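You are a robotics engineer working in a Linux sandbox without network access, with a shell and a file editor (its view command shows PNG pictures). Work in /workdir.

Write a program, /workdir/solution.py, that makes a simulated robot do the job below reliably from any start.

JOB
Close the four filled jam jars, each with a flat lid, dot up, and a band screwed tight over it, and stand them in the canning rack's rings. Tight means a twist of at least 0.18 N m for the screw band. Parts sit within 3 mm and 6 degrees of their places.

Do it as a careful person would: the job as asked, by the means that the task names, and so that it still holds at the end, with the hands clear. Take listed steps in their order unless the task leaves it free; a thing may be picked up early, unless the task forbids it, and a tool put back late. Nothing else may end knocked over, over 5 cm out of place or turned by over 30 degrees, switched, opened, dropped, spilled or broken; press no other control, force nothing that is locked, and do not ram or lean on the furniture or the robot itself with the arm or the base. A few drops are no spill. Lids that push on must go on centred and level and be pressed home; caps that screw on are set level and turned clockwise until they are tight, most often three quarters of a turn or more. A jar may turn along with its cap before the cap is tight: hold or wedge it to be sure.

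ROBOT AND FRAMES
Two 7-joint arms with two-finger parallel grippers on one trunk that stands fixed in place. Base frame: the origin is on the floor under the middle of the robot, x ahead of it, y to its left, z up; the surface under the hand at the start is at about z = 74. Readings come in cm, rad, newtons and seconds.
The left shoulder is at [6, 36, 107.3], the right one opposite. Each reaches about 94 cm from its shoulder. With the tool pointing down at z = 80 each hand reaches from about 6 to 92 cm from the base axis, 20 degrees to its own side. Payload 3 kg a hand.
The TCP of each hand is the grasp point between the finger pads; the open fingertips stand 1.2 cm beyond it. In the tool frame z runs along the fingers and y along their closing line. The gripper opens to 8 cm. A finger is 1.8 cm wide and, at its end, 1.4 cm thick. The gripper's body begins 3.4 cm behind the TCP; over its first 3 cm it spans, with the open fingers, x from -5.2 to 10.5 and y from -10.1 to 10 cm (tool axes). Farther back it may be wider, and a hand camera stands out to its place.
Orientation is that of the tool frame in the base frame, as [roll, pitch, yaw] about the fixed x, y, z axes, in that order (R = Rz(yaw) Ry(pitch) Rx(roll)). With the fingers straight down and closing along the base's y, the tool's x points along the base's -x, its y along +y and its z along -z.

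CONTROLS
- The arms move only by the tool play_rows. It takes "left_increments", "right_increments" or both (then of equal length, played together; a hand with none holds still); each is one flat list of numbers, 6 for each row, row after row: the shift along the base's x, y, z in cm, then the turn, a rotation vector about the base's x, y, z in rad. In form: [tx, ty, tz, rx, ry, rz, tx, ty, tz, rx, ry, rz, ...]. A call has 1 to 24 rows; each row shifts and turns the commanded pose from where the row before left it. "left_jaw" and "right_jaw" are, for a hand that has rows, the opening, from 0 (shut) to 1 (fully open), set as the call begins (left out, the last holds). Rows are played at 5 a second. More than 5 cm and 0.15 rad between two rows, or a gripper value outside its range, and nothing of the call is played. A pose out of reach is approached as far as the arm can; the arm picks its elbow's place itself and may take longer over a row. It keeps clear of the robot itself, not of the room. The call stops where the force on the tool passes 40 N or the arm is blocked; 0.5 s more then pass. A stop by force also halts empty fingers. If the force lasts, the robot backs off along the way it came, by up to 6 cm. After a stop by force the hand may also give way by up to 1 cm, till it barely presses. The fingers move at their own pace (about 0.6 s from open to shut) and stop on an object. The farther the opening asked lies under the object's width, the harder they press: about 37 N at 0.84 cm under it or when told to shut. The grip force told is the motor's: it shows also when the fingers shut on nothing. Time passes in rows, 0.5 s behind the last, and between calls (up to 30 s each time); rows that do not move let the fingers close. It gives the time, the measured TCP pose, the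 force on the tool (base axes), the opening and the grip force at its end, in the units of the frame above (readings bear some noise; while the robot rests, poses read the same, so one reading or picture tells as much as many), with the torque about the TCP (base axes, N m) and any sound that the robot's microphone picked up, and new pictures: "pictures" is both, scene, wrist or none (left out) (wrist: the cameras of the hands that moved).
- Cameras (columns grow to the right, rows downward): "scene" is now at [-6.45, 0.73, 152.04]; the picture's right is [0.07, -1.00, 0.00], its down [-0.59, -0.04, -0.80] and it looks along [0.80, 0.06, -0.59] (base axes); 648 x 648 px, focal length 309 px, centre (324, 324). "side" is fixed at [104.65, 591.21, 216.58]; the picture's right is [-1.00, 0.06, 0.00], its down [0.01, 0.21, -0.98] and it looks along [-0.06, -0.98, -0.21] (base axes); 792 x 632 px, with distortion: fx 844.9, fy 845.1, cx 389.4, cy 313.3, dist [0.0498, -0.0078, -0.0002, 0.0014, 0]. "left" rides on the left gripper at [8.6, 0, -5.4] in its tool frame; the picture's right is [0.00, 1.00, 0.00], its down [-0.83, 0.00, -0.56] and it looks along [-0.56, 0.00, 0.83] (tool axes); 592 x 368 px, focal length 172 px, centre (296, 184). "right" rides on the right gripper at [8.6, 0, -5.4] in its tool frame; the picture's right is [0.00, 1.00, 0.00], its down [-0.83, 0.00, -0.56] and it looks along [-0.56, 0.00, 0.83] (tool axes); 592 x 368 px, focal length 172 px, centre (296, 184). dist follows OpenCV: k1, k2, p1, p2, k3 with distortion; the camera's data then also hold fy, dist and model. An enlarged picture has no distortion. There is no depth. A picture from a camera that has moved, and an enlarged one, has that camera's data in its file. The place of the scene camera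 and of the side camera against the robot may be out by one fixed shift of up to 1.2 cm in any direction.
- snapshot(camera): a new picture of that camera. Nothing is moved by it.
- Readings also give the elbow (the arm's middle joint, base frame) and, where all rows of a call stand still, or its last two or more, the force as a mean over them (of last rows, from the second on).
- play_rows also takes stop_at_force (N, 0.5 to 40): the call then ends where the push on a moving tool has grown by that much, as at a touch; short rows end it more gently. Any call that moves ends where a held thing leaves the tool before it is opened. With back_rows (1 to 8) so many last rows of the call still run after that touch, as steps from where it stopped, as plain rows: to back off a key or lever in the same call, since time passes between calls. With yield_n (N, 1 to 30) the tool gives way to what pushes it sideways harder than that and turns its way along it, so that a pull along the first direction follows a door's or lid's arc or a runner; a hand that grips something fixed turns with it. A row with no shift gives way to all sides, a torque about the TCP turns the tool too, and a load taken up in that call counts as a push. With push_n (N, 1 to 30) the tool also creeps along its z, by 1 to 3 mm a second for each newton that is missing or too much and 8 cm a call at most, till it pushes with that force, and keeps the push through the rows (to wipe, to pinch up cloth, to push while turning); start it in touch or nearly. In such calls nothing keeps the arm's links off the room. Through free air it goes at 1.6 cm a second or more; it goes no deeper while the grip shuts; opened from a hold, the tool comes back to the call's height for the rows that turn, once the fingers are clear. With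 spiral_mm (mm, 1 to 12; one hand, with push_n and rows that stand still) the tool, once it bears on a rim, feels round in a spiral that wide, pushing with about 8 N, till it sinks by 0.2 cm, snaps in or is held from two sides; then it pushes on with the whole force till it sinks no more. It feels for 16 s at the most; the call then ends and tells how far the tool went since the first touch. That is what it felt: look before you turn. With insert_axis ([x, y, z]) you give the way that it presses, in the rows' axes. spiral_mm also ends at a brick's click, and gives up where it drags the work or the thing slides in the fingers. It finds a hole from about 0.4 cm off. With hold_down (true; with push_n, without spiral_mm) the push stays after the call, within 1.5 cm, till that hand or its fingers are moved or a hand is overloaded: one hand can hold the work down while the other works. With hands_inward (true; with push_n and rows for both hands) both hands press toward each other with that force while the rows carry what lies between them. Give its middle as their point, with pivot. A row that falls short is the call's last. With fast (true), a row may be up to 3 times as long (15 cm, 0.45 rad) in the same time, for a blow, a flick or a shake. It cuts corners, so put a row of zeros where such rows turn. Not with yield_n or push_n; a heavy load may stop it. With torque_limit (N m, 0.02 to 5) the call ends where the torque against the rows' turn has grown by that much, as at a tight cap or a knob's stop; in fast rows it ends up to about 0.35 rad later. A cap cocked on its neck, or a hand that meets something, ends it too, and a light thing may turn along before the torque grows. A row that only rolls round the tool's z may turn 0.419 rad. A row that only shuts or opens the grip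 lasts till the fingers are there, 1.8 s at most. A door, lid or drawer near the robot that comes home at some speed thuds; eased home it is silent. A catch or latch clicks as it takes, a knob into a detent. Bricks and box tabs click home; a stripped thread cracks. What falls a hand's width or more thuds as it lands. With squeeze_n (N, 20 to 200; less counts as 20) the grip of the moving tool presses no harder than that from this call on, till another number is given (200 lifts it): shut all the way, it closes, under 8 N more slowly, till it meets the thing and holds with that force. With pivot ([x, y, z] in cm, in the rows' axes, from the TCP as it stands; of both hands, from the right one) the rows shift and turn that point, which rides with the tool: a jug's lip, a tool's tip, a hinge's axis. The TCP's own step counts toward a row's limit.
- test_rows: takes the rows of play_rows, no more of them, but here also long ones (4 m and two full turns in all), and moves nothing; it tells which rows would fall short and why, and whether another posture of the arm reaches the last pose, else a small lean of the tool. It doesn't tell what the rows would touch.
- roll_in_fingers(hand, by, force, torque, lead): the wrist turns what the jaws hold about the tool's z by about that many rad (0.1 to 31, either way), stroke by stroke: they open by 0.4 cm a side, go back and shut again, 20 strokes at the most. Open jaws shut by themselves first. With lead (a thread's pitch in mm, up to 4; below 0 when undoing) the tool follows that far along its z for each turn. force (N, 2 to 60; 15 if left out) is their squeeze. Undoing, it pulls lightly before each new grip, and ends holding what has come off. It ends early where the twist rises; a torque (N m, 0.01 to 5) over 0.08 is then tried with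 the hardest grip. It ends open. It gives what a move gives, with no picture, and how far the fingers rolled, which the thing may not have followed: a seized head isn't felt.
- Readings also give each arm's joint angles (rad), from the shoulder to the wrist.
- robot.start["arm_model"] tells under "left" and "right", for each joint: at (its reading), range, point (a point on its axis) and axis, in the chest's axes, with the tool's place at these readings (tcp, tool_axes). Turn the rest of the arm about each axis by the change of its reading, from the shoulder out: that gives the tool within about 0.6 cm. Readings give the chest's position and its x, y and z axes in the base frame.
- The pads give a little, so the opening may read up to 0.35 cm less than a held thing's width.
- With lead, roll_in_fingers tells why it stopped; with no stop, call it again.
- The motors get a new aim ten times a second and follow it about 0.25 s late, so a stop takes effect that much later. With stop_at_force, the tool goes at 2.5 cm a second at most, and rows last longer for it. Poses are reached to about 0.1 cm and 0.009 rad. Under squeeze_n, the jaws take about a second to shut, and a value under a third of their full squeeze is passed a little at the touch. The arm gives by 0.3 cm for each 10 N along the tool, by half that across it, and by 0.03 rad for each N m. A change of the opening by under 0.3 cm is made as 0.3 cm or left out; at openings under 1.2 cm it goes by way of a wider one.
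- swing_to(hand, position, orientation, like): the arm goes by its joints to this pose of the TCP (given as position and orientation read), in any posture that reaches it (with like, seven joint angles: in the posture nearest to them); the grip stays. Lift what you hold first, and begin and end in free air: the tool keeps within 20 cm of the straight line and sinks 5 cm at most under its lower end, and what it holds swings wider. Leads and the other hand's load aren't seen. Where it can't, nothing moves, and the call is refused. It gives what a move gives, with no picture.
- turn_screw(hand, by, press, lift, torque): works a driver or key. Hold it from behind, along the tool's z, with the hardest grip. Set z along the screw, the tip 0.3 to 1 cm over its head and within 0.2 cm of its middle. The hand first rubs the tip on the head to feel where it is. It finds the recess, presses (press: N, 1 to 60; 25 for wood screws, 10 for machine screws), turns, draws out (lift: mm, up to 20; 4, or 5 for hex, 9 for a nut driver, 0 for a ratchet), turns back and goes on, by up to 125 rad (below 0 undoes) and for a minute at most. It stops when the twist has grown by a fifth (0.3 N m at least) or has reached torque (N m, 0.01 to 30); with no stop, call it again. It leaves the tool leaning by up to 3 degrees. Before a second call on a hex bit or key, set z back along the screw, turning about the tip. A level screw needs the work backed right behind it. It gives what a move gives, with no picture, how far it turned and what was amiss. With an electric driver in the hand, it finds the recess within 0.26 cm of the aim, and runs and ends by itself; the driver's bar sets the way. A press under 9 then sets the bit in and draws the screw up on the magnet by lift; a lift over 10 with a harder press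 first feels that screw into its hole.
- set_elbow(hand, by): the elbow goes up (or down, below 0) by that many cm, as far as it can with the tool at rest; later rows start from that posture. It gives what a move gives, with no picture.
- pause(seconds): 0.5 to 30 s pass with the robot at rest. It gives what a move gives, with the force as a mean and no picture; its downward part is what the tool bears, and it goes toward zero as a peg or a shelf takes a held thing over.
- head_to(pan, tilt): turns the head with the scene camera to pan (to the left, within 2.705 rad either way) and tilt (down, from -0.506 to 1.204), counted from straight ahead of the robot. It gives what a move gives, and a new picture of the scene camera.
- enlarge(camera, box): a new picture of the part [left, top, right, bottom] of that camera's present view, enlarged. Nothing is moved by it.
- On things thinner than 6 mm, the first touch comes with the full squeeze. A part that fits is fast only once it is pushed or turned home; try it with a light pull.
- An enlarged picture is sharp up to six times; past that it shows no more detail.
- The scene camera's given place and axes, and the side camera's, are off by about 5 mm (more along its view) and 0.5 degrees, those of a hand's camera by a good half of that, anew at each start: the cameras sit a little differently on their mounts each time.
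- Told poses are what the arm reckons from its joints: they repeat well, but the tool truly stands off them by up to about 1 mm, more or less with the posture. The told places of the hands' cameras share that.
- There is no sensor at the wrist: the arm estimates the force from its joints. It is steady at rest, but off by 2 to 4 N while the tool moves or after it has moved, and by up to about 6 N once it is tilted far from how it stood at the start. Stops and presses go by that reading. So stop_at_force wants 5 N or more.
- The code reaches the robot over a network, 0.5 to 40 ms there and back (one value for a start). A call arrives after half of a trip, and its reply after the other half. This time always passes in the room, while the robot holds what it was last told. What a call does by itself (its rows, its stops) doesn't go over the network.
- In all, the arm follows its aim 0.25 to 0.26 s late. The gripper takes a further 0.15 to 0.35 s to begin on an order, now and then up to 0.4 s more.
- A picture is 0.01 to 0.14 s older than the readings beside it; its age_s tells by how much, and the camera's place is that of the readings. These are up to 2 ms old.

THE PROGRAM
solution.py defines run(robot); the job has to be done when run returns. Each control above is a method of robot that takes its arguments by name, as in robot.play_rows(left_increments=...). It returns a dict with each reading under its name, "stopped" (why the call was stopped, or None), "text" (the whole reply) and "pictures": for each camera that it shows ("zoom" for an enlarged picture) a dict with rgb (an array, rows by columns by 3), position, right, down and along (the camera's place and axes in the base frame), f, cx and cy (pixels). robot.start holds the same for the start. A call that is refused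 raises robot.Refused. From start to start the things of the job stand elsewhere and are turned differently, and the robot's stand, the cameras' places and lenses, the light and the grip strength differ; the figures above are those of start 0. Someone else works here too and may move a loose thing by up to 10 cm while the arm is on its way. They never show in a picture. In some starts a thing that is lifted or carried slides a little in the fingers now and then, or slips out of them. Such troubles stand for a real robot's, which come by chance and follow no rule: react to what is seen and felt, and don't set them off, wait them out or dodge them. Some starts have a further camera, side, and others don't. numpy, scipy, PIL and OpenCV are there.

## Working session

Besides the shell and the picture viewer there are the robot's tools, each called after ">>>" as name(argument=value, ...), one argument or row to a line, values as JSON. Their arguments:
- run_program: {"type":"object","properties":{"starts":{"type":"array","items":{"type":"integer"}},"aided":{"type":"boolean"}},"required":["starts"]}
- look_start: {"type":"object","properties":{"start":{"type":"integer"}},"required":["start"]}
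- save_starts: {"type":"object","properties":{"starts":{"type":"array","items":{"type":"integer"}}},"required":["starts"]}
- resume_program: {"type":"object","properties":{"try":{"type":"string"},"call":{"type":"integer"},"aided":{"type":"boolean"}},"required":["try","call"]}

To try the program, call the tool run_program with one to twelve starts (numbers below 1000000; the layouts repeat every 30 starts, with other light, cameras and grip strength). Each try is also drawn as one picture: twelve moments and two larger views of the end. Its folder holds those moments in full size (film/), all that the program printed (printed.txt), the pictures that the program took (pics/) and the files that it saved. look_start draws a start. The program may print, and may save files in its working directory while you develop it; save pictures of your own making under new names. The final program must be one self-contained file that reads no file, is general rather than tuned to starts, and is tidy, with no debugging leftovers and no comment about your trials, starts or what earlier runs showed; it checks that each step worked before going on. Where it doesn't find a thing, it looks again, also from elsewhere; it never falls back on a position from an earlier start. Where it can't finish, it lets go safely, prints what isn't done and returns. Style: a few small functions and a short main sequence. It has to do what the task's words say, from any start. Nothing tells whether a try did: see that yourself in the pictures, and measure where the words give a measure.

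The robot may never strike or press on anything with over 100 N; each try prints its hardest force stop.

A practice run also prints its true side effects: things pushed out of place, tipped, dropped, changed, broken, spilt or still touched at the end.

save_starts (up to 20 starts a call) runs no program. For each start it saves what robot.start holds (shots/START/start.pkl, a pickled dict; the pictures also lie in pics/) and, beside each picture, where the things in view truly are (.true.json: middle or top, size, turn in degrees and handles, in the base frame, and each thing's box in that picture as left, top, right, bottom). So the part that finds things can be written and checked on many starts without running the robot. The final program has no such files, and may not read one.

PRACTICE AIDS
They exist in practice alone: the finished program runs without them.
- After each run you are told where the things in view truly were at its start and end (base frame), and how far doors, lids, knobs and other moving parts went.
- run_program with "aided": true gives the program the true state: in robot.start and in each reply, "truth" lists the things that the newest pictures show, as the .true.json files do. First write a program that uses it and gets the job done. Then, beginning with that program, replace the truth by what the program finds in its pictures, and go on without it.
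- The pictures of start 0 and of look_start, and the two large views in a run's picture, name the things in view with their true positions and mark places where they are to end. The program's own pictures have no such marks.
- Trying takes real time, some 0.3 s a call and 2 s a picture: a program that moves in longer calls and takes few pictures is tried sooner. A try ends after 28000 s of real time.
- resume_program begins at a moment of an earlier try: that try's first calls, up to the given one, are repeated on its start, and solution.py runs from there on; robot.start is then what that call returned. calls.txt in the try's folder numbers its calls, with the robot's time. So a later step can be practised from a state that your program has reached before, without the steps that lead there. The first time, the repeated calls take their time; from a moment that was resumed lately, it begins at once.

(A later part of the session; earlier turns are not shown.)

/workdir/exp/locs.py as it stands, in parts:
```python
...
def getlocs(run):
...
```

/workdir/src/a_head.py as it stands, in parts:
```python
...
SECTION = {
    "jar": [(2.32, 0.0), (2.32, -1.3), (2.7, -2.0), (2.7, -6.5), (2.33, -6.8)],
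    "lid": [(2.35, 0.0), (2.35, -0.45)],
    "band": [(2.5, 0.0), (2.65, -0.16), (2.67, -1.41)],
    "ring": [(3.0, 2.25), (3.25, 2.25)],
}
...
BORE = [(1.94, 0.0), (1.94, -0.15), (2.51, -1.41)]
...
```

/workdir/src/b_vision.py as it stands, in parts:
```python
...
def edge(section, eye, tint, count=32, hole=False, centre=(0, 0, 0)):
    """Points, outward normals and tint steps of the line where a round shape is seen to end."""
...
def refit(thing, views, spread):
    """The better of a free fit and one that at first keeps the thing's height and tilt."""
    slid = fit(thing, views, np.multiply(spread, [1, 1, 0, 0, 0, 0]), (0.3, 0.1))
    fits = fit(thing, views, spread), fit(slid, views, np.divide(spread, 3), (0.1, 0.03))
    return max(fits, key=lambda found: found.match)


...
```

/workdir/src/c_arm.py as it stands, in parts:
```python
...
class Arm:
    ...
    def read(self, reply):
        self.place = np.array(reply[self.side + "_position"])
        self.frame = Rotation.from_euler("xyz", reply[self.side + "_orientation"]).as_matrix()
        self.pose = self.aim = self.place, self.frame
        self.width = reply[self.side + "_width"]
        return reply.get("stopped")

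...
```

```bash
cd /workdir && cat src/c_arm.py src/d_bench.py
```

```text
# -------------------------------------------------------------------- moving

def block(xs, ys, zs):
    """Points about 1 cm apart on the faces of a box."""
    lines = [np.linspace(low, high, int(high - low) + 2) for low, high in (xs, ys, zs)]
    grid = np.stack(np.meshgrid(*lines), -1).reshape(-1, 3)
    return grid[((grid == grid.min(0)) | (grid == grid.max(0))).any(1)]


# The hand in its tool frame: palm (two steps), box on its back, camera and wrist.
HAND = np.vstack([block((-2.4, 2.4), (-10.1, 10.1), (-4.3, -3.4)),
                  block((-3.2, 3.2), (-10.1, 10.1), (-6.3, -5.4)),
                  block((-5.2, -3.2), (-2.2, 2.2), (-8.5, -4.5)),
                  block((6.5, 11.0), (-2.2, 2.2), (-9.0, -4.5))]
                 + [4.5 * spokes(16) - depth * UP for depth in (10, 15, 21)])
FINGER = block((-0.9, 0.9), (0.0, 1.4), (-0.7, 1.2))
CAMERA = np.array([8.6, 0.0, -5.4])
CAMERA_AXES = np.array([[0, -0.827, -0.5624], [1, 0, 0], [0, -0.5624, 0.827]])


def hand_points(opening):
    finger = FINGER + [0, opening / 2, 0]
    return np.vstack([HAND, finger, finger * [1, -1, 1]])


def tool(yaw, lean=0.0):
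    """The fingers-down frame, with the camera's side raised by lean, then turned by yaw."""
    return turn(np.multiply.outer(yaw, UP)) @ DOWN @ turn([0, lean, 0])


class Arm:
    """One arm with its gripper and its camera."""

    def __init__(self, robot, side):
        self.robot, self.side = robot, side
        self.sign = 1 if side == "left" else -1
        self.shoulder = np.array([6.0, 36.0 * self.sign, 107.3])
        self.posture = robot.start[side + "_joint angles"]
        self.mount = np.zeros(6)
        self.green = None
        self.load, self.origin = None, None
        self.read(robot.start)

    def read(self, reply):
        self.place = np.array(reply[self.side + "_position"])
        self.frame = Rotation.from_euler("xyz", reply[self.side + "_orientation"]).as_matrix()
        self.pose = self.aim = self.place, self.frame
        self.width = reply[self.side + "_width"]
        return reply.get("stopped")

    def bearing(self, place):
        offset = place - self.shoulder
        return np.arctan2(offset[..., 1], offset[..., 0])

    def angles(self, place, frame):
        """A frame as its tipping from straight down, and its roll from the middle of the wrist's range."""
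        swing = tipping(-UP, frame[..., 2])
        upright = turn(-swing) @ frame @ DOWN
        middle = self.bearing(place) - 0.785 * self.sign
        roll = np.arctan2(upright[..., 1, 0], upright[..., 0, 0]) - middle
        return swing, (roll + np.pi) % (2 * np.pi) - np.pi, middle

    def wrist(self, place, frame):
        """Where the wrist joint is: behind the tool and off its axis toward the shoulder."""
        along = frame[..., 2]
        inward = np.cross(along, np.cross(self.shoulder - place, along))
        return place - 20.7 * along + 8.8 * unit(inward)

    def spare(self, place, frame):
        """The reach that is left at a pose; below nought where it cannot be taken."""
        stretch = np.linalg.norm(self.wrist(place, frame) - self.shoulder, axis=-1)
        return np.where(abs(self.angles(place, frame)[1]) < 2.6, 71.6 - stretch, -1)

    def path(self, start, end, shift=4.0, twist=0.14):
        """Poses on the way from one to another, about so far from each other."""
        ends = []
        for pose in start, end:
            swing, roll, middle = self.angles(*pose)
            ends.append(np.r_[pose[0], swing, roll + middle])
        span = ends[1] - ends[0]
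        count = max(np.linalg.norm(span[:3]) / shift, (np.linalg.norm(span[3:6]) + abs(span[6])) / twist)
        steps = np.linspace(*ends, int(count) + 2)
        return steps[:, :3], turn(steps[:, 3:6]) @ tool(steps[:, 6])

    def rows(self, *way):
        places, frames = self.path(*way)
        turns = Rotation.from_matrix(frames[1:] @ frames[:-1].transpose(0, 2, 1)).as_rotvec()
        return np.hstack([np.diff(places, axis=0), turns])

    def reaches(self, *poses):
        """Asks the robot whether the arm gets through these poses."""
        rows = np.vstack([self.rows(*leg, 20, 0.7) for leg in zip((self.pose,) + poses, poses)])
        try:
            reply = self.robot.test_rows(**{self.side + "_increments": rows.ravel().tolist()})
        except self.robot.Refused:
            return False
        return "fall short" not in reply["text"]

    def play(self, rows, opening=None, **options):
        """Plays rows and tells why they were stopped, if they were."""
        if opening is not None:
            options[self.side + "_jaw"] = min(1.0, opening / 8)
        for first in range(0, len(rows), 24):
            options[self.side + "_increments"] = np.ravel(rows[first:first + 24]).tolist()
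            stopped = self.read(self.robot.play_rows(**options))
            if stopped:
                return stopped

    def move(self, place, frame=None, within=0.4, **options):
        """Goes through free air to a pose, correcting until it is so near.

        Rows count from the pose last aimed at, so that small misses do not add up.
        """
        frame = self.aim[1] if frame is None else frame
        for _ in range(3):
            stopped = self.play(np.vstack([self.rows(self.aim, (place, frame)), np.zeros(6)]), **options)
            if stopped:
                raise Trouble(f"the {self.side} arm was stopped: {stopped}")
            miss = np.linalg.norm(place - self.place) + 2 * np.linalg.norm(frame - self.frame)
            if miss < within:
                self.aim = place, frame
                return
        if miss > 0.6:
            raise Trouble(f"the {self.side} arm fell short")

    def feel(self, drop):
        """Sinks until the hand meets something; tells whether it did."""
        rows = self.rows(self.aim, (self.aim[0] - drop * UP, self.aim[1]), 0.1)
        return bool(self.play(rows, stop_at_force=7))

    def jaws(self, opening, **options):
        aim = self.aim
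        self.play(np.zeros((5, 6)), opening, **options)
        self.aim = aim

    def view(self, box):
        box = np.clip(box, 0, [592, 368, 592, 368]).astype(int).tolist()
        return View(self.robot.enlarge(camera=self.side, box=box)["pictures"]["zoom"], self)

    def look(self, point, radius):
        """An enlarged picture of what lies round a point."""
        ray = ((point - self.place) @ self.frame - CAMERA) @ CAMERA_AXES
        centre, half = 172 * ray[:2] / ray[2] + [296, 184], 172 * radius / ray[2]
        return self.view(np.r_[centre - half, centre + half])

    def locate(self, thing, spread, others=()):
        """Looks closely at a thing where it is thought to be; gives it as it is seen, and the view."""
        view = self.look(thing.middle, PARTS[thing.kind].size)
        seen = refit(thing, [view, *others], spread)
        if fit(seen, [view], spread, ()).match < PARTS[thing.kind].sure:
            raise Trouble(f"a {thing.kind} is not where it was")
        return seen, view

    def held(self):
        """The thing in the fingers, where it is now."""
        return replace(self.load, top=self.place + self.frame @ self.load.top, frame=self.frame @ self.load.frame)

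    def hold(self, thing):
        self.load = replace(thing, top=(thing.top - self.place) @ self.frame, frame=self.frame.T @ thing.frame)

    def scan(self, offset):
        """Three views of its side of the table."""
        views = []
        for eye, frame in ((50, 24, 112), DOWN), ((75, 38, 115), tool(np.pi, 0.35)), ((75, 12, 115), tool(np.pi, 0.35)):
            self.move(np.multiply(eye, [1, self.sign, 1]) + offset - frame @ CAMERA, frame)
            views.append(self.view([96, 0, 496, 248]))
        if self.green is None:
            self.green = views[-1].balance()
        self.park()
        return views

    def circle(self, point):
        """Four views of a point from different sides."""
        views, bearing = [], self.bearing(point)
        for aside, lean, roll, distance in (0, 0.5, 2.9, 20), (0, 0.5, 1.3, 20), (0, 0.5, -0.3, 20), (0.5, 0.3, 1.5, 16):
            outward = bearing + aside * self.sign
            frame = turn([lean * np.sin(outward), -lean * np.cos(outward), 0]) @ tool(bearing - roll * self.sign)
            self.move(point - distance * frame[:, 2], frame)
            views.append(self.look(point, 9.5))
        self.park()
        return views

    def park(self):
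        """Rises, draws back to its own side and takes its first posture again."""
        home = np.array([46.0, 38.0 * self.sign, 104.0])
        if np.linalg.norm(self.place - home) > 1:
            self.move(np.r_[self.place[:2], max(self.place[2], 94)])
            self.move(home, DOWN)
            self.read(self.robot.swing_to(hand=self.side, position=home.tolist(),
                                          orientation=[np.pi, 0, np.pi], like=self.posture))


# ------------------------------------------------------------------ planning

@dataclass
class Plan:
    """Which arm takes a thing in which pose, and in which pose it leaves it at its goal."""
    score: float
    arm: Arm
    thing: Thing
    take: tuple
    goal: Thing
    give: tuple


def gaps(points, heights):
    """For each set of points, how far it stays over a map of heights."""
    return (points[..., 2] - heights[cells(points)]).min(-1)


def best_grip(arm, thing, lean, maps):
    """The best pose round a thing with the tool leaning so far from its axis, and its score."""
    part = PARTS[thing.kind]
    yaws = np.arctan2(thing.axis[1], thing.axis[0]) + np.arange(36) * np.pi / 18
    frames = turn(tipping(UP, thing.axis)) @ tool(yaws, lean)
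    depth = part.depth if np.cos(lean) > 0 else 6.8 - part.depth
    places = thing.top - depth * thing.axis - np.dot(part.back, [1, abs(np.sin(lean))]) * frames[..., 2]
    points = places[:, None] + hand_points(part.width + 1.4) @ frames.transpose(0, 2, 1)
    room = np.array([gaps(points, heights) for heights in maps])
    lift = np.clip(0.2 - room[0], 0, part.give)
    room = (room + lift > 0.1).sum(0)
    spare, skew = arm.spare(places, frames), abs(frames[:, 2, 1])
    score = (room - 15 * (room < 2) + np.minimum(spare, 2) - 2 * lift - 4 * skew - 4 * (1 + frames[:, 2, 2])
             - 0.1 * abs(arm.angles(places, frames)[1]) - 0.15 * (lean != 0) - 0.5 * (lean < 0))
    score[(room == 0) | (spare < 0.3) | (skew > part.skew)] = -np.inf
    best = score.argmax()
    return score[best], (places[best] + lift[best] * UP, frames[best])


class Bench:
    """The two arms and what is known of the table."""

    def __init__(self, robot):
        self.arms = [Arm(robot, side) for side in ("left", "right")]
        self.calibrated = False
        self.doubt = 0
        self.rack, self.ground, self.things = None, None, []

    def survey(self):
        """Finds everything anew, each time from slightly different places."""
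        for arm in self.arms:
            arm.park()
        offset = RANDOM.uniform(-2.5, 2.5, 3)
        views = [view for arm in self.arms for view in arm.scan(offset)]
        if not self.calibrated:
            rack = find_rack(views)
            if rack.match < 0.2 or max(calibrate(arm, rack, arm.circle(rack.top)) for arm in self.arms) > 1.5:
                raise Trouble("the rack was not seen well")
            self.calibrated = True
        self.rack, self.ground = find_rack(views), find_ground(views)
        self.things = find_parts(views, self.ground) + [level("ring", top) for top in self.rack.at(RINGS)]

    def all(self, kind):
        return [thing for thing in self.things if thing.kind == kind]

    def on(self, place, kind):
        """The thing of a kind that is at a place, if any."""
        return next((thing for thing in self.all(kind) if apart(thing.top, place) < 1.2), None)

    def note(self, old, new):
        self.things = [thing for thing in self.things if thing is not old] + [new]
        return new

    def maps(self, margins, *without):
        """Maps of heights with everything widened by a margin, leaving out what is at some things."""
        heights = self.ground.copy()
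        for thing in self.things + [self.rack]:
            if all(apart(thing.top, other.top) > 1.2 for other in without):
                points = thing.surface()
                np.maximum.at(heights, cells(points), points[:, 2] + 0.3 + 0.4 * thing.layers)
        return [cv2.dilate(heights, disc(margin)) for margin in margins]

    def spots(self, jar):
        """A map of how good each place of the board is for closing a jar, and one of the room there."""
        heights, tall = self.maps((0, 5.2), jar)
        room = CELL * cv2.distanceTransform(np.uint8(heights == np.float32(BOARD)), cv2.DIST_L2, 5)
        reach = np.sort([apart(GRID, arm.shoulder) for arm in self.arms], axis=0)
        worth = room / (room + 3) * 6 - np.maximum(reach[0] - 73, 0) / 4 - np.maximum(reach[1] - 78, 0) / 5
        return np.float32(worth * (room > 3.1) * (tall < 80) * (reach[0] < 76) * (reach[1] < 85)), room

    def plan(self, thing, goals):
        """The best way to take a thing to one of some goals, or None."""
        if not goals:
            return None
        plans, maps = [], self.maps(MARGINS, thing)
        goal_maps = [self.maps(MARGINS, thing, goal) for goal in goals]
        for arm in self.arms:
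            for lean in PARTS[thing.kind].leans if goals[0].tilt < 1 else FOOT_LEANS:
                score, take = best_grip(arm, thing, lean, maps)
                for goal, there in zip(goals, goal_maps) if score > -np.inf else ():
                    more, give = best_grip(arm, goal, lean, there)
                    plans.append(Plan(score + more + goal.match + self.whim(), arm, thing, take, goal, give))
        for plan in sorted(plans, key=lambda plan: -plan.score)[:10]:
            over = [(place + HOVER, frame) for place, frame in (plan.take, plan.give)]
            if plan.score > -np.inf and self.alone(plan.arm).reaches(over[0], plan.take, over[1], plan.give):
                return plan

    def whim(self):
        """A chance value that grows when things fail in a row, so that other ways get tried."""
        return RANDOM.normal(0, np.clip(self.doubt - 1, 0, 2))

    def alone(self, arm):
        """Gets the other arm out of this one's way."""
        self.arms[arm is self.arms[0]].park()
        return arm

    def travel(self, arm, place, frame):
        """Goes to a pose, or as far over it as it takes to pass over all that is on the way."""
        self.alone(arm)
        points = np.vstack([hand_points(arm.width)] + ([arm.load.surface(16)] if arm.load else []))
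        places, frames = arm.path((np.r_[arm.place[:2], place[2]], arm.frame), (place, frame), 1.0)
        swept = places[:, None] + points @ frames.transpose(0, 2, 1)
        height = place[2] + max(0, 0.7 - gaps(swept, self.maps([1.5])[0]).min())
        if arm.place[2] < height - 0.3:
            arm.move(np.r_[arm.place[:2], height])
        arm.move(np.r_[place[:2], height], frame)
```

```bash
cd /workdir && cat src/e_job.py; cat exp/dev.py; cat exp/ed.py; cat lg.sh
```

```text
# ----------------------------------------------------------------- the steps

def settled(thing):
    """A thing that is seen to be nearly upright, or nearly lying, taken as quite so."""
    if abs(thing.axis[2]) < 0.2:
        return replace(thing, frame=turn(tipping(UP, unit(thing.axis * [1, 1, 0]))))
    return replace(thing, frame=np.eye(3)) if thing.tilt < 0.1 else thing


def pick(bench, plan):
    """Looks at a thing from two places and grips it; gives the plan as it then stands."""
    views = []
    for aside in 5, 0:
        arm, (place, frame) = plan.arm, plan.take
        bench.travel(arm, place + HOVER + aside * unit((arm.shoulder - place) * [1, 1, 0]), frame)
        thing, view = arm.locate(settled(plan.thing), ANY_WAY, views)
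        views.append(view)
        plan = bench.plan(bench.note(plan.thing, settled(thing)), [plan.goal])
        if plan is None:
            raise Trouble(f"there is no room to grip a {thing.kind}")
    arm, (place, frame), part = plan.arm, plan.take, PARTS[plan.thing.kind]
    bench.travel(arm, place + HOVER, frame)
    arm.move(place + HOVER / 2, frame, opening=part.width + 1.4, stop_at_force=15)
    arm.move(place, frame, 0.2, stop_at_force=15)
    arm.jaws(0, squeeze_n=part.squeeze)
    if abs(arm.width - part.width) > 0.3:
        raise Trouble(f"the fingers missed a {plan.thing.kind}")
    arm.hold(plan.thing)
    arm.origin = arm.pose
    bench.things.remove(plan.thing)
    return plan


def put(bench, plan):
    """Lines the held thing up with the jar or ring at its goal and sets it down by touch."""
    arm, (place, frame), goal = plan.arm, plan.give, plan.goal
    bench.travel(arm, place + HOVER - 12 * max(0, frame[2, 0]) * unit(frame[:, 0] * [1, 1, 0]), frame)
    base = bench.on(goal.top, "jar") or bench.on(goal.top, "ring")
    if base:
        centre = arm.locate(base, LEVEL if base.kind == "jar" else IN_PLANE)[0].top
        bench.note(base, base.over(centre))
        goal = goal.over(centre)
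    arm.hold(arm.locate(arm.held(), IN_HAND)[0])
    frame = turn(tipping(arm.held().axis, goal.axis)) @ arm.frame
    place = goal.top - frame @ arm.load.top
    bench.travel(arm, place + HOVER, frame)
    play = PARTS[goal.kind].play
    arm.move(place + 3.0 * UP, frame, 0.15, stop_at_force=15)
    arm.move(place + (play + 0.8) * UP, frame, 0.15, stop_at_force=15)
    touched = arm.feel(play + 1.5)
    if goal.kind == "band" and arm.place[2] > place[2] + play:
        arm.play(np.zeros((3, 6)), push_n=10, spiral_mm=3, insert_axis=[0, 0, -1])
    if not touched or arm.place[2] > place[2] + play:
        raise Trouble(f"a {goal.kind} did not come to rest at its height")
    release(arm)
    seen = arm.locate(goal, IN_HAND)[0]
    if np.linalg.norm(seen.middle - goal.middle) > 0.8 or seen.axis @ goal.axis < 0.99:
        raise Trouble(f"a {goal.kind} does not sit right")
    return goal


def release(arm):
    arm.jaws(arm.width + 1.4)
    arm.load = None
    arm.move(arm.place + HOVER)


def carry(bench, things, goals_for):
    """Takes one of the things to one of its goals; gives it as it is left there, or None.

    What lies near the rack's far side goes first, before jars stand in its way
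    there, unless the hand has little room at it.
    """
    things = sorted(things, key=lambda thing: apart(thing.top, bench.rack.top + [8, 0, 0]) + 10 * bench.whim())
    plans = [plan for thing in things if (plan := bench.plan(thing, goals_for(thing)))]
    if plans:
        return bench.note(None, put(bench, pick(bench, max(plans, key=lambda plan: min(plan.score, 0)))))


def standing_places(bench, jar):
    worth = bench.spots(jar)[0]
    return [level("jar", top, match=worth[cells(top)], layers=jar.layers)
            for top in peaks(worth, 0.1, BOARD + 6.8)[:4]]


def lying_places(bench, jar):
    """Ways to lay a jar down so that it can then be taken by its neck."""
    room = np.minimum(bench.spots(jar)[1], 7) - apart(GRID, np.r_[68, jar.top[1:]]) / 8
    places = [level("jar", middle + 3.4 * axis, axis, layers=jar.layers)
              for middle in peaks(np.float32(room), 2.5, BOARD + 2.7)[:2] for axis in spokes(8)[2:7]]
    onward = standing_places(bench, jar)[:2]
    return [replace(place, match=plan.score) for place in places if (plan := bench.plan(place, onward))]


def stand(bench, jars):
    """Gets one of the jars upright to where both hands can work on it."""
    for jar in jars:
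        worth = bench.spots(jar)[0]
        if jar.tilt < 0.12 and worth[cells(jar.top)] > max(worth.max() - 0.6, 0):
            return bench.note(jar, level("jar", np.r_[jar.top[:2], BOARD + 6.8], layers=jar.layers))
    upright = partial(standing_places, bench)
    jar = carry(bench, jars, upright)
    if jar is None:
        lying = carry(bench, [jar for jar in jars if jar.tilt > 1], partial(lying_places, bench))
        jar = lying and carry(bench, [lying], upright)
    if jar is None:
        raise Trouble("no jar can be stood on a free spot")
    return jar


def cover(bench, jar, kind, rise):
    """Sets a lid or a band on the jar."""
    part = carry(bench, bench.all(kind), lambda _: [level(kind, jar.top + rise * UP)])
    if part is None:
        raise Trouble(f"there is no {kind} to be had")
    bench.things.remove(part)
    jar = bench.on(part.top, "jar")
    return bench.note(jar, replace(jar, layers=jar.layers + 1))


def screw(arm, angle, count, limit):
    """Presses the band down and turns it clockwise; tells whether the twist reached the limit."""
    rows = np.vstack([np.zeros((3, 6)), np.tile([0, 0, 0, 0, 0, -angle / count], (count, 1))])
    return "torque" in (arm.play(rows, push_n=28, torque_limit=limit) or "")


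def tighten(bench, jar):
    """Screws the band down stroke by stroke; the push keeps the jar from turning along."""
    arm = min(bench.arms, key=lambda arm: apart(arm.shoulder, jar.top))
    frame = tool(arm.angles(jar.top, DOWN)[2] + 2.4)
    band, tight = level("band", jar.top + LOOSE_RISE * UP), False
    for _ in range(7):
        bench.travel(arm, jar.top + HOVER, frame)
        band = arm.locate(band, [0.3, 0.3, 0.3, 0.02, 0.02, 0])[0]
        jar = bench.note(jar, jar.over(band.top))
        if tight and band.top[2] < jar.top[2] + TIGHT_RISE + 0.2 and band.tilt < 0.06:
            return jar
        place = band.top - 0.4 * UP
        arm.move(place + 2.5 * UP, frame, opening=6.8, stop_at_force=15)
        arm.move(place, frame, 0.15, stop_at_force=15)
        arm.jaws(0, squeeze_n=200)
        if abs(arm.width - PARTS["band"].width) > 0.3:
            raise Trouble("the fingers missed a band")
        tight = screw(arm, 4.4, 21, 0.25) and screw(arm, 0.4, 8, 0.25)
        jar = bench.note(jar, jar.over(arm.place))
        band = level("band", np.r_[arm.place[:2], band.top[2] - 0.2])
        release(arm)
    raise Trouble("a band did not get tight")


def stow(bench, jar):
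    """Stands the closed jar in a free ring; the far rings are filled first."""
    rings = [ring.top for ring in bench.all("ring") if not bench.on(ring.top, "jar")]
    goals = [level("jar", top + 6.8 * UP, match=(top - bench.rack.top) @ [0.5, 0.1, 0] + 3, layers=2) for top in rings]
    if not carry(bench, [jar], lambda _: goals):
        raise Trouble("no ring can be reached")


def finish_one(bench, jars):
    jar = stand(bench, [jar for jar in jars if jar.layers] or jars)
    if jar.layers == 0:
        jar = cover(bench, jar, "lid", LID_RISE)
    if jar.layers == 1:
        jar = cover(bench, jar, "band", LOOSE_RISE)
    stow(bench, tighten(bench, jar))


def let_go(bench, arm):
    """Puts back what the hand still holds and rises clear."""
    if arm.load and arm.width > 4:
        place, frame = arm.origin
        bench.travel(arm, place + HOVER, frame)
        arm.move(place + 2 * UP, frame, 0.1, stop_at_force=15)
        arm.feel(2.5)
    release(arm)


def run(robot):
    bench = Bench(robot)
    for _ in range(10):
        try:
            bench.survey()
            done = [jar for jar in bench.all("jar") if jar.layers == 2 and bench.on(jar.top, "ring")]
            if len(done) == 4:
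                print("All four jars are closed and stand in the rack.")
                return
            finish_one(bench, [jar for jar in bench.all("jar") if jar not in done])
            bench.doubt = 0
        except (Trouble, robot.Refused) as trouble:
            print("Looking again:", str(trouble)[:70])
            bench.doubt += 1
            for arm in bench.arms:
                if arm.place[2] < 95:
                    let_go(bench, arm)
    print("Not done")


# ---- dev logging (not part of the final program)
import pickle as _pk, time as _tm, traceback as _tb
_F=None; _S=dict(truth=[],calls=0,time=0,locs=[])
def _log(*a):
    with np.printoptions(precision=2,suppress=True,linewidth=250): print(f"[{_S['calls']} t{_S['time']:.0f}]",*a,file=_F,flush=True)
def _d(t): return f"{t.kind}{'*'*t.layers}{np.round(t.top,2).tolist()} t{np.degrees(t.tilt):.1f} m{t.match:.2f}"
class _Robot:
    def __init__(s,r): s.r=r; s.start=r.start; s.Refused=r.Refused
    def __getattr__(s,n):
        def f(**k):
            _S['calls']+=1
            r=getattr(s.r,n)(**k); _S['time']=r.get('time',_S['time']); _S['last']=r
            if r.get('truth'): _S['truth']=r['truth']
            if n=='test_rows' and 'fall short' in r['text']: _log('  test_rows:',r['text'][:160].replace('\n',' '))
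            if n in('play_rows','swing_to'):
                ex=[l for l in r['text'].split('\n') if not l.startswith(('time','left_','right_','chest','head pan','left joints','right joints'))]
                if ex and not (k.get('stop_at_force')==7 and len(ex)==1): _log('  ',n,{a:b for a,b in k.items() if 'incre' not in a and a!='like'},' / '.join(ex)[:300])
            return r
        return f
_NAME={'jar':'jam jar','lid':'jar lid','band':'band','ring':'rack'}; _HH={'jar':3.4,'lid':.28,'band':.7,'ring':-1.7}
def _true(t):
    c=t.top-_HH[t.kind]*t.axis; tr=[x for x in _S['truth'] if _NAME[t.kind] in x['name']]
    if not tr or t.kind=='ring': return ''
    x=min(tr,key=lambda x:np.linalg.norm(c-x['centre'])); return f" | err {np.round(c-x['centre'],2).tolist()} t{x['tilt']}"
def _wrap(owner,name,after=None,before=None):
    f=owner[name] if isinstance(owner,dict) else getattr(owner,name)
    def g(*a,**k):
        if before: before(*a,**k)
        r=f(*a,**k)
        if after: after(r,*a,**k)
        return r
    if isinstance(owner,dict): owner[name]=g
    else: setattr(owner,name,g)
_G=globals()
def _fit(r,thing,views,spread,stages=None,**k):
    if stages==():
        _log('   seen',_d(r),'d',r.top-_S['guess'].top,_true(r)); v=views[0]
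        _S['locs'].append(dict(call=_S['calls'],guess=vars(_S['guess']),seen=vars(r),mount=v.arm.mount,green=v.arm.green,spread=spread,pose=v.arm.pose,truth=[x for x in _S['truth'] if np.linalg.norm(r.top-x['centre'])<9],origin=v.origin,focus=v.focus))
        _pk.dump(_S['locs'],open('locs.pkl','wb'))
_wrap(_G,'fit',_fit)
_wrap(Arm,'locate',before=lambda s,t,*a:_S.update(guess=t))
def _survey(r,b):
    _log('SURVEY rack',b.rack.top,round(b.rack.match,2),'; '.join(_d(t) for t in b.things if t.kind!='ring'))
    _S['n']=_S.get('n',0)+1; _pk.dump(dict(call=_S['calls'],ground=b.ground,things=[vars(t) for t in b.things+[b.rack]],arms=[(a.mount,a.green) for a in b.arms]),open(f"survey{_S['n']}.pkl",'wb'))
_wrap(Bench,'survey',_survey)
_wrap(_G,'calibrate',lambda r,arm,*a:_log('cal',arm.side,arm.mount*[1,1,1,100,100,100],round(r,2)))
def _lean(p): return round(np.degrees(np.arccos(np.clip(-p.take[1][:,2]@p.thing.axis,-1,1)))*np.sign(p.take[1][:,0]@p.thing.axis+1e-6))
_wrap(_G,'pick',lambda p,b,_:_log('  held',p.arm.side,'w',p.arm.width,'lean',_lean(p),'at',p.arm.place,'miss',p.arm.place-p.take[0]),lambda b,p:_log('PICK',_d(p.thing),p.arm.side,'lean',_lean(p),'to',p.goal.top,'score',round(p.score,1)))
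_wrap(Arm,'feel',lambda r,s,d:_log('  felt',r,s.place,'sank',round(_S['z']-s.place[2],2),'F',_S['last'][s.side+'_contact_force']),lambda s,d:_S.update(z=s.place[2]))
_wrap(_G,'screw',lambda r,s,ang,*a:_log('  screw',r,'turned',round((_S['q']-s.angles(*s.pose)[1]),2),s.place,'w',s.width,'F',_S['last'][s.side+'_contact_force'],'Tz',_S['last'][s.side+'_ft_torque'][2]),lambda s,*a:_S.update(q=s.angles(*s.pose)[1]))
def _mv(r,s,place,frame=None,within=.4,**k):
    _S.setdefault('mv',[]).append((within,_S['ms'][0]-place,len(_S['ms']),_S['calls']))
    if len(_S['ms'])>2 or np.linalg.norm(place-s.place)>within: _log('   move',s.side,place,'within',within,'misses',*[m-place for m in _S['ms']])
_wrap(Arm,'move',_mv,lambda *a,**k:_S.update(ms=[]))
_wrap(Arm,'play',lambda r,s,*a,**k:_S.setdefault('ms',[]).append(s.place))
_wrap(Arm,'play',lambda r,s,*a,**k:'spiral_mm' in k and _log('  spiral',s.place))
_wrap(_G,'let_go',before=lambda b,a:_log('LETGO',a.side,a.place,a.width,_tb.format_exc().split('\n')[-2]))
_run=run
def run(robot):
    global _F
    _F=open('log.txt','w'); t0=_tm.time()
    try: _run(_Robot(robot))
    finally: _pk.dump(_S.get('mv'),open('moves.pkl','wb')); _log('END real',round(_tm.time()-t0),'cpu',round(_tm.process_time()))
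def sub(f,a,b,n=1):
    f='/workdir/'+f if '/' in f else '/workdir/src/'+{'a':'a_head','b':'b_vision','c':'c_arm','d':'d_bench','e':'e_job'}[f]+'.py'
    s=open(f).read(); assert s.count(a)>=1,(f,a); assert n==0 or s.count(a)==n,(f,a,s.count(a)); open(f,'w').write(s.replace(a,b))
#!/bin/sh
# lg.sh RUN [grep pattern]
sed 's/stopped in row \([0-9]*\) (\([a-z]*\) hand): the force on the tool changed.*/FORCE row \1/; s/<run_path>.Trouble: //; s/; the commanded pose.*//' runs/$1/log.txt | grep -E "${2:-.}" | cut -c1-${3:-200}
```

```bash
cd /workdir && cat exp/t14.py; cat exp/sv.py; cat exp/locs.py; ls runs
```

```text
exec(open('exp/locs.py').read().split("if __name__")[0])
np.set_printoptions(precision=2)
ims=[]
old=edges_of
def onjar(thing,eye):
    gold=np.array((0,0,-4))
    return [edge(SECTION["band"], eye, gold, 64), edge(BORE[:2], eye, -gold, 64, hole=True)]
def nobore(thing,eye):
    gold=np.array((0,0,-4)); b=edge(BORE[:2], eye, -gold, 64, hole=True); near=b[0]@eye>0
    return [edge(SECTION["band"], eye, gold, 64), [c[near] for c in b]]
R=[]
for run in sys.argv[1:]:
  for l in getlocs(run):
    t=l['seen']
    if t.kind=='band' and 81<t.top[2]<84 and l['v']:
        x=min([x for x in l['truth'] if 'band' in x['name']],key=lambda x:np.linalg.norm(t.top-x['centre'])); out=[]
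        for edges_of in (old,onjar,nobore):
            s=refit(l['guess'],[l['v']],(.3,.3,.3,.02,.02,0)); s2=refit(l['guess'],[l['v']],LEVEL); out.append([s.top[2]-x['centre'][2]-.7,s2.top[2]-x['centre'][2]-.7,s2.match])
        edges_of=old
        print(run[-2:],l['call'],x['centre'][2],*np.array(out))
        if l['call'] in(252,106,115,127): ims.append(draw(l['v'],[t]))
sheet(ims,2,scale=.9)
exec(open('exp/off.py').read())
def getsurvey(run,n):
    S=pickle.load(open(f'runs/{run}/survey{n}.pkl','rb'))
    fs=[f for f in sorted(glob.glob(f'runs/{run}/pics/*zoom.png'),key=lambda f:int(os.path.basename(f).split('_')[0])) if json.load(open(f[:-3]+'json'))['position'][2]>107 and json.load(open(f[:-3]+'json'))['f']<262]
    fs=fs[6*(n-1):6*n]; arms=[types.SimpleNamespace(mount=m,green=g) for m,g in S['arms']]
    return [mkview(f,arms[k//3]) for k,f in enumerate(fs)],[mkthing(t) for t in S['things']],S['ground']
def desc(t): return f"{t.kind}{'*'*getattr(t,'layers',0)}{np.round(t.top,1).tolist()} t{np.degrees(t.tilt):.0f} m{t.match:.2f}"
if __name__=='__main__':
    V,T,G=getsurvey(sys.argv[1],int(sys.argv[2])); print([v.f[-14:] for v in V])
    if len(sys.argv)>3: T=find_parts(V,G); print('; '.join(map(desc,T)))
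    sheet([draw(v,[t for t in T if t.kind!='ring']) for v in V],3,scale=.9)
exec(open('exp/off.py').read())
def getlocs(run):
    L=pickle.load(open(f'runs/{run}/locs.pkl','rb')); fs={}
    for f in glob.glob(f'runs/{run}/pics/*zoom.json'): fs[f]=json.load(open(f))
    for l in L:
        n=lambda f:abs(int(os.path.basename(f).split('_')[0])-l['call'])
        c=[f for f in fs if np.allclose(fs[f]['position'],l['origin'],atol=.002)]
        c=[f for f in c if 'focus' not in l or abs(fs[f]['f']-l['focus'])<.01]; k=min(c,key=n) if c else None
        l['v']=mkview(k[:-4]+'png',types.SimpleNamespace(mount=l['mount'],green=l['green'])) if k else None
        l['guess']=mkthing(l['guess']); l['seen']=mkthing(l['seen'])
    return L
if __name__=='__main__':
    L=getlocs(sys.argv[1]); want=[int(a) for a in sys.argv[2:]]
    ims=[]
    for l in L:
        if l['call'] in want or not want:
            im=cv2.resize(draw(l['v'],[l['seen']]),(592,368)); cv2.putText(im,str(l['call']),(5,20),0,.7,(255,255,255),2); ims.append(im)
    sheet(ims[:30],3 if len(ims)<=12 else 5,scale=.9 if len(ims)<=12 else .54)
003_start10
004_start0
005_start26
006_start26
007_start26
008_start26
009_start26
010_start26
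011_start26
012_start26
013_start40
013_start57
014_start36
014_start44
014_start49
014_start55
014_start58
015_start26
016_start1
016_start26
017_start1
017_start13
017_start28
```

```bash
cd /workdir && cat exp/off.py; cat > exp/t15.py <<'E'
exec(open('exp/locs.py').read().split("if __name__")[0])
np.set_printoptions(precision=2,suppress=True,linewidth=200)
old=edges_of
def nobore(thing,eye):
    gold=np.array((0,0,-4)); b=edge(BORE[:2], eye, -gold, 64, hole=True); near=b[0]@eye>0
    return [edge(SECTION["band"], eye, gold, 64), [c[near] for c in b]]
for run in sys.argv[1:]:
  for l in getlocs(run):
    t=l['seen']
    if t.kind=='band' and not 81<t.top[2]<84 and l['v']:
        tr=[x for x in l['truth'] if 'band' in x['name']]
        if not tr: continue
        x=min(tr,key=lambda x:np.linalg.norm(t.top-x['centre'])); out=[]
        for edges_of in (old,nobore):
            s=refit(l['guess'],[l['v']],l['spread']); out.append(np.r_[s.top-.7*s.axis-x['centre'],np.degrees(s.tilt),s.match])
        edges_of=old
        print(run[-2:],l['call'],x['centre'][2],x['tilt'],*np.array(out))
E
python3 exp/t15.py 017_start1 017_start13 017_start28
```

```text
# offline helpers
import json,glob,time,sys,types
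exec(open('src/a_head.py').read()); exec(open('src/b_vision.py').read())
np.set_printoptions(precision=3,suppress=True,linewidth=200)
def loadshot(f):
    c={k:(np.array(v) if isinstance(v,list) else v) for k,v in json.load(open(f[:-3]+'json')).items()}; c['rgb']=cv2.imread(f)[...,::-1].copy(); return c
def mkarm(): return types.SimpleNamespace(mount=np.zeros(6),green=None)
def mkview(f,arm):
    s=loadshot(f); v=View(s,arm); v.rgb=s['rgb']; v.f=f; return v
def draw(v,things,scale=1):
    im=cv2.resize(v.rgb,None,fx=scale,fy=scale)[...,::-1].copy()
    for t in things:
        eye=(v.origin-t.top)@t.frame
        P,N,S=map(np.vstack,zip(*edges_of(t,eye))); uv=v.pixels(t.at(P)); 
        d=np.tanh(((v.tints(t.at(P-.12*N)[None])-v.tints(t.at(P+.12*N)[None]))[0]*S).sum(1))
        for (x,y),c in zip((uv+.5)*scale-.5,d):
            if abs(x)<5000 and abs(y)<5000: cv2.circle(im,(int(x*16),int(y*16)),16,(0,255,0) if c>.5 else (0,255,255) if c>.15 else (0,0,255),-1,cv2.LINE_AA,4)
        x,y=v.pixels(t.top)*scale
        if abs(x)<5000 and abs(y)<5000: cv2.putText(im,f'{t.kind}{t.match:.2f}',(int(x),int(y)),0,.45,(255,255,255))
    return im
def sheet(ims,cols,out='v/a.png',scale=1):
    ims=[cv2.resize(i,None,fx=scale,fy=scale,interpolation=cv2.INTER_AREA) for i in ims]
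    ims=ims+[0*ims[0]]*(-len(ims)%cols)
    cv2.imwrite(out,np.vstack([np.hstack(ims[i:i+cols]) for i in range(0,len(ims),cols)]))
import os,pickle
def calib(arm,rack,vs):
    arm.mount=np.zeros(6)
    for gap,k in((.4,1),(.15,.5),(.05,.2)):
        m=matcher(rack,vs,gap); ch=climb(m,k*np.array([.3,.3,0,0,0,.02,.2,.2,.2,.006,.006,.006]),30,180)
        rack=shifted(rack,ch); arm.mount=arm.mount+ch[6:]
    return rack
def loadrun(run):
    fs=sorted(glob.glob(f'runs/{run}/pics/*zoom.png'))
    if os.path.exists(f'runs/{run}/tags.txt'): tags=[json.loads(l) for l in open(f'runs/{run}/tags.txt')]
    else: tags=[json.loads(l[4:]) for l in open(f'runs/{run}/printed.txt') if l.startswith('PIC')]
    T={}
    for f in sorted(glob.glob(f'shots/{int(run.split("start")[1])%30}/pics/*.true.json')):
        for t in json.load(open(f))['things']: T[(t['name'],tuple(t['centre']))]=t
    T=list(T.values()); rk=[t for t in T if 'rack' in t['name']][0]
    arms={h:mkarm() for h in('left','right')}; V=[mkview(f,arms[t[1]]) for f,t in zip(fs,tags)]
    for v,t in zip(V,tags): v.tag=t
    cache=f'runs/{run}/cal.pkl'; C=pickle.load(open(cache,'rb')) if os.path.exists(cache) else {}
    for h,arm in arms.items():
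        arm.green=[v for v in V if v.tag[:2]==['survey',h]][-1].balance()
        if h not in C:
            vs=[v for v in V if v.tag[:2]==['rack',h]]; vs=vs[:3]+vs[-1:]
            r=calib(arm,Thing('rack',np.r_[rk['centre'][:2],PLATE],turn([0,0,np.radians(rk['yaw'])])),vs); C[h]=(arm.mount,r.top-np.r_[rk['centre'][:2],PLATE])
        arm.mount,arm.off=C[h]
    pickle.dump(C,open(cache,'wb'))
    return V,T,arms
RUNS=['013_start40','013_start57']+['014_start%d'%k for k in(36,49,55,44,58)]

def mkthing(d):
    d=dict(d)
    if 'lidded' in d: d['layers']=int(d.pop('lidded'))
    return Thing(**d)
t1 86 75.5 0 [-0.06 -0.07 -0.05  1.31  0.85] [-0.08 -0.03  0.02  1.3   0.9 ]
t1 89 75.5 0 [-0.13  0.03  0.    1.53  0.86] [-0.12  0.05  0.02  1.92  0.86]
t1 98 89.2 0 [-0.08 -0.06  0.07  0.87  0.8 ] [-0.09 -0.05  0.07  0.53  0.86]
t1 233 75.2 10 [-0.1  -0.07  0.07  0.94  0.83] [-0.1  -0.07  0.13  0.53  0.9 ]
t1 236 75.2 10 [-0.17  0.06 -0.19  7.88  0.87] [-0.17  0.06 -0.2   7.05  0.88]
t1 245 89.3 4 [-0.02  0.24  0.04  4.75  0.94] [-0.02  0.23  0.05  3.85  0.94]
t1 404 75.5 0 [ 0.07  0.13 -0.02  0.74  0.81] [0.05 0.13 0.01 1.1  0.88]
t1 407 75.5 0 [ 0.04  0.17 -0.01  1.12  0.87] [0.04 0.16 0.01 1.43 0.88]
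t1 416 89.3 0 [-0.02  0.22  0.01  0.4   0.76] [-0.    0.23 -0.01  0.54  0.81]
t1 543 75.3 12 [ 0.07  0.15 -0.05 10.99  0.85] [ 0.02  0.14 -0.01  9.78  0.87]
t1 546 75.3 12 [ 0.02  0.13 -0.01 11.02  0.88] [-0.02  0.11  0.02  9.27  0.89]
t1 555 89.2 3 [-0.06  0.24  0.01  3.21  0.77] [-0.06  0.22  0.02  2.66  0.81]
13 107 75.5 17 [ 0.    0.13  0.   15.86  0.86] [-0.02  0.11  0.02 15.12  0.89]
13 113 75.5 17 [ 0.1   0.01 -0.03 16.28  0.85] [ 0.03  0.04  0.01 15.13  0.85]
13 125 89.1 1 [-0.02  0.03  0.03  2.21  0.8 ] [-0.01  0.01  0.04  1.87  0.85]
13 243 75.4 15 [ 0.03  0.05 -0.02 14.22  0.86] [-0.02  0.01  0.02 13.09  0.87]
13 246 75.4 15 [ 0.05  0.03 -0.01 13.85  0.87] [ 0.03  0.04 -0.02 12.5   0.88]
13 255 89.3 2 [ 0.04  0.1  -0.05  2.59  0.87] [ 0.04  0.09 -0.05  2.36  0.94]
13 410 75.3 14 [-0.06  0.11  0.03 15.08  0.83] [-0.06  0.1   0.08 12.11  0.89]
13 413 75.3 14 [-0.03  0.11  0.02 13.76  0.88] [-0.07  0.09  0.05 12.16  0.88]
13 422 89.3 2 [-0.04  0.12 -0.06  2.16  0.71] [-0.02  0.02 -0.01  1.15  0.75]
28 114 75.5 0 [ 0.06  0.09 -0.02  0.86  0.79] [ 0.1   0.08 -0.06  1.53  0.86]
28 117 75.5 0 [ 0.08  0.07 -0.06  1.04  0.85] [ 0.07  0.09 -0.02  1.52  0.87]
28 126 89.3 0 [0.02 0.19 0.06 0.59 0.7 ] [0.03 0.15 0.03 0.85 0.75]
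28 266 75.5 0 [ 0.18  0.23 -0.13  0.91  0.84] [ 0.13  0.2  -0.06  1.39  0.87]
28 269 75.5 0 [ 0.11  0.13 -0.03  1.75  0.85] [0.09 0.09 0.06 1.92 0.84]
28 278 89.3 0 [0.01 0.21 0.03 1.11 0.76] [-0.    0.2   0.04  1.3   0.83]
```

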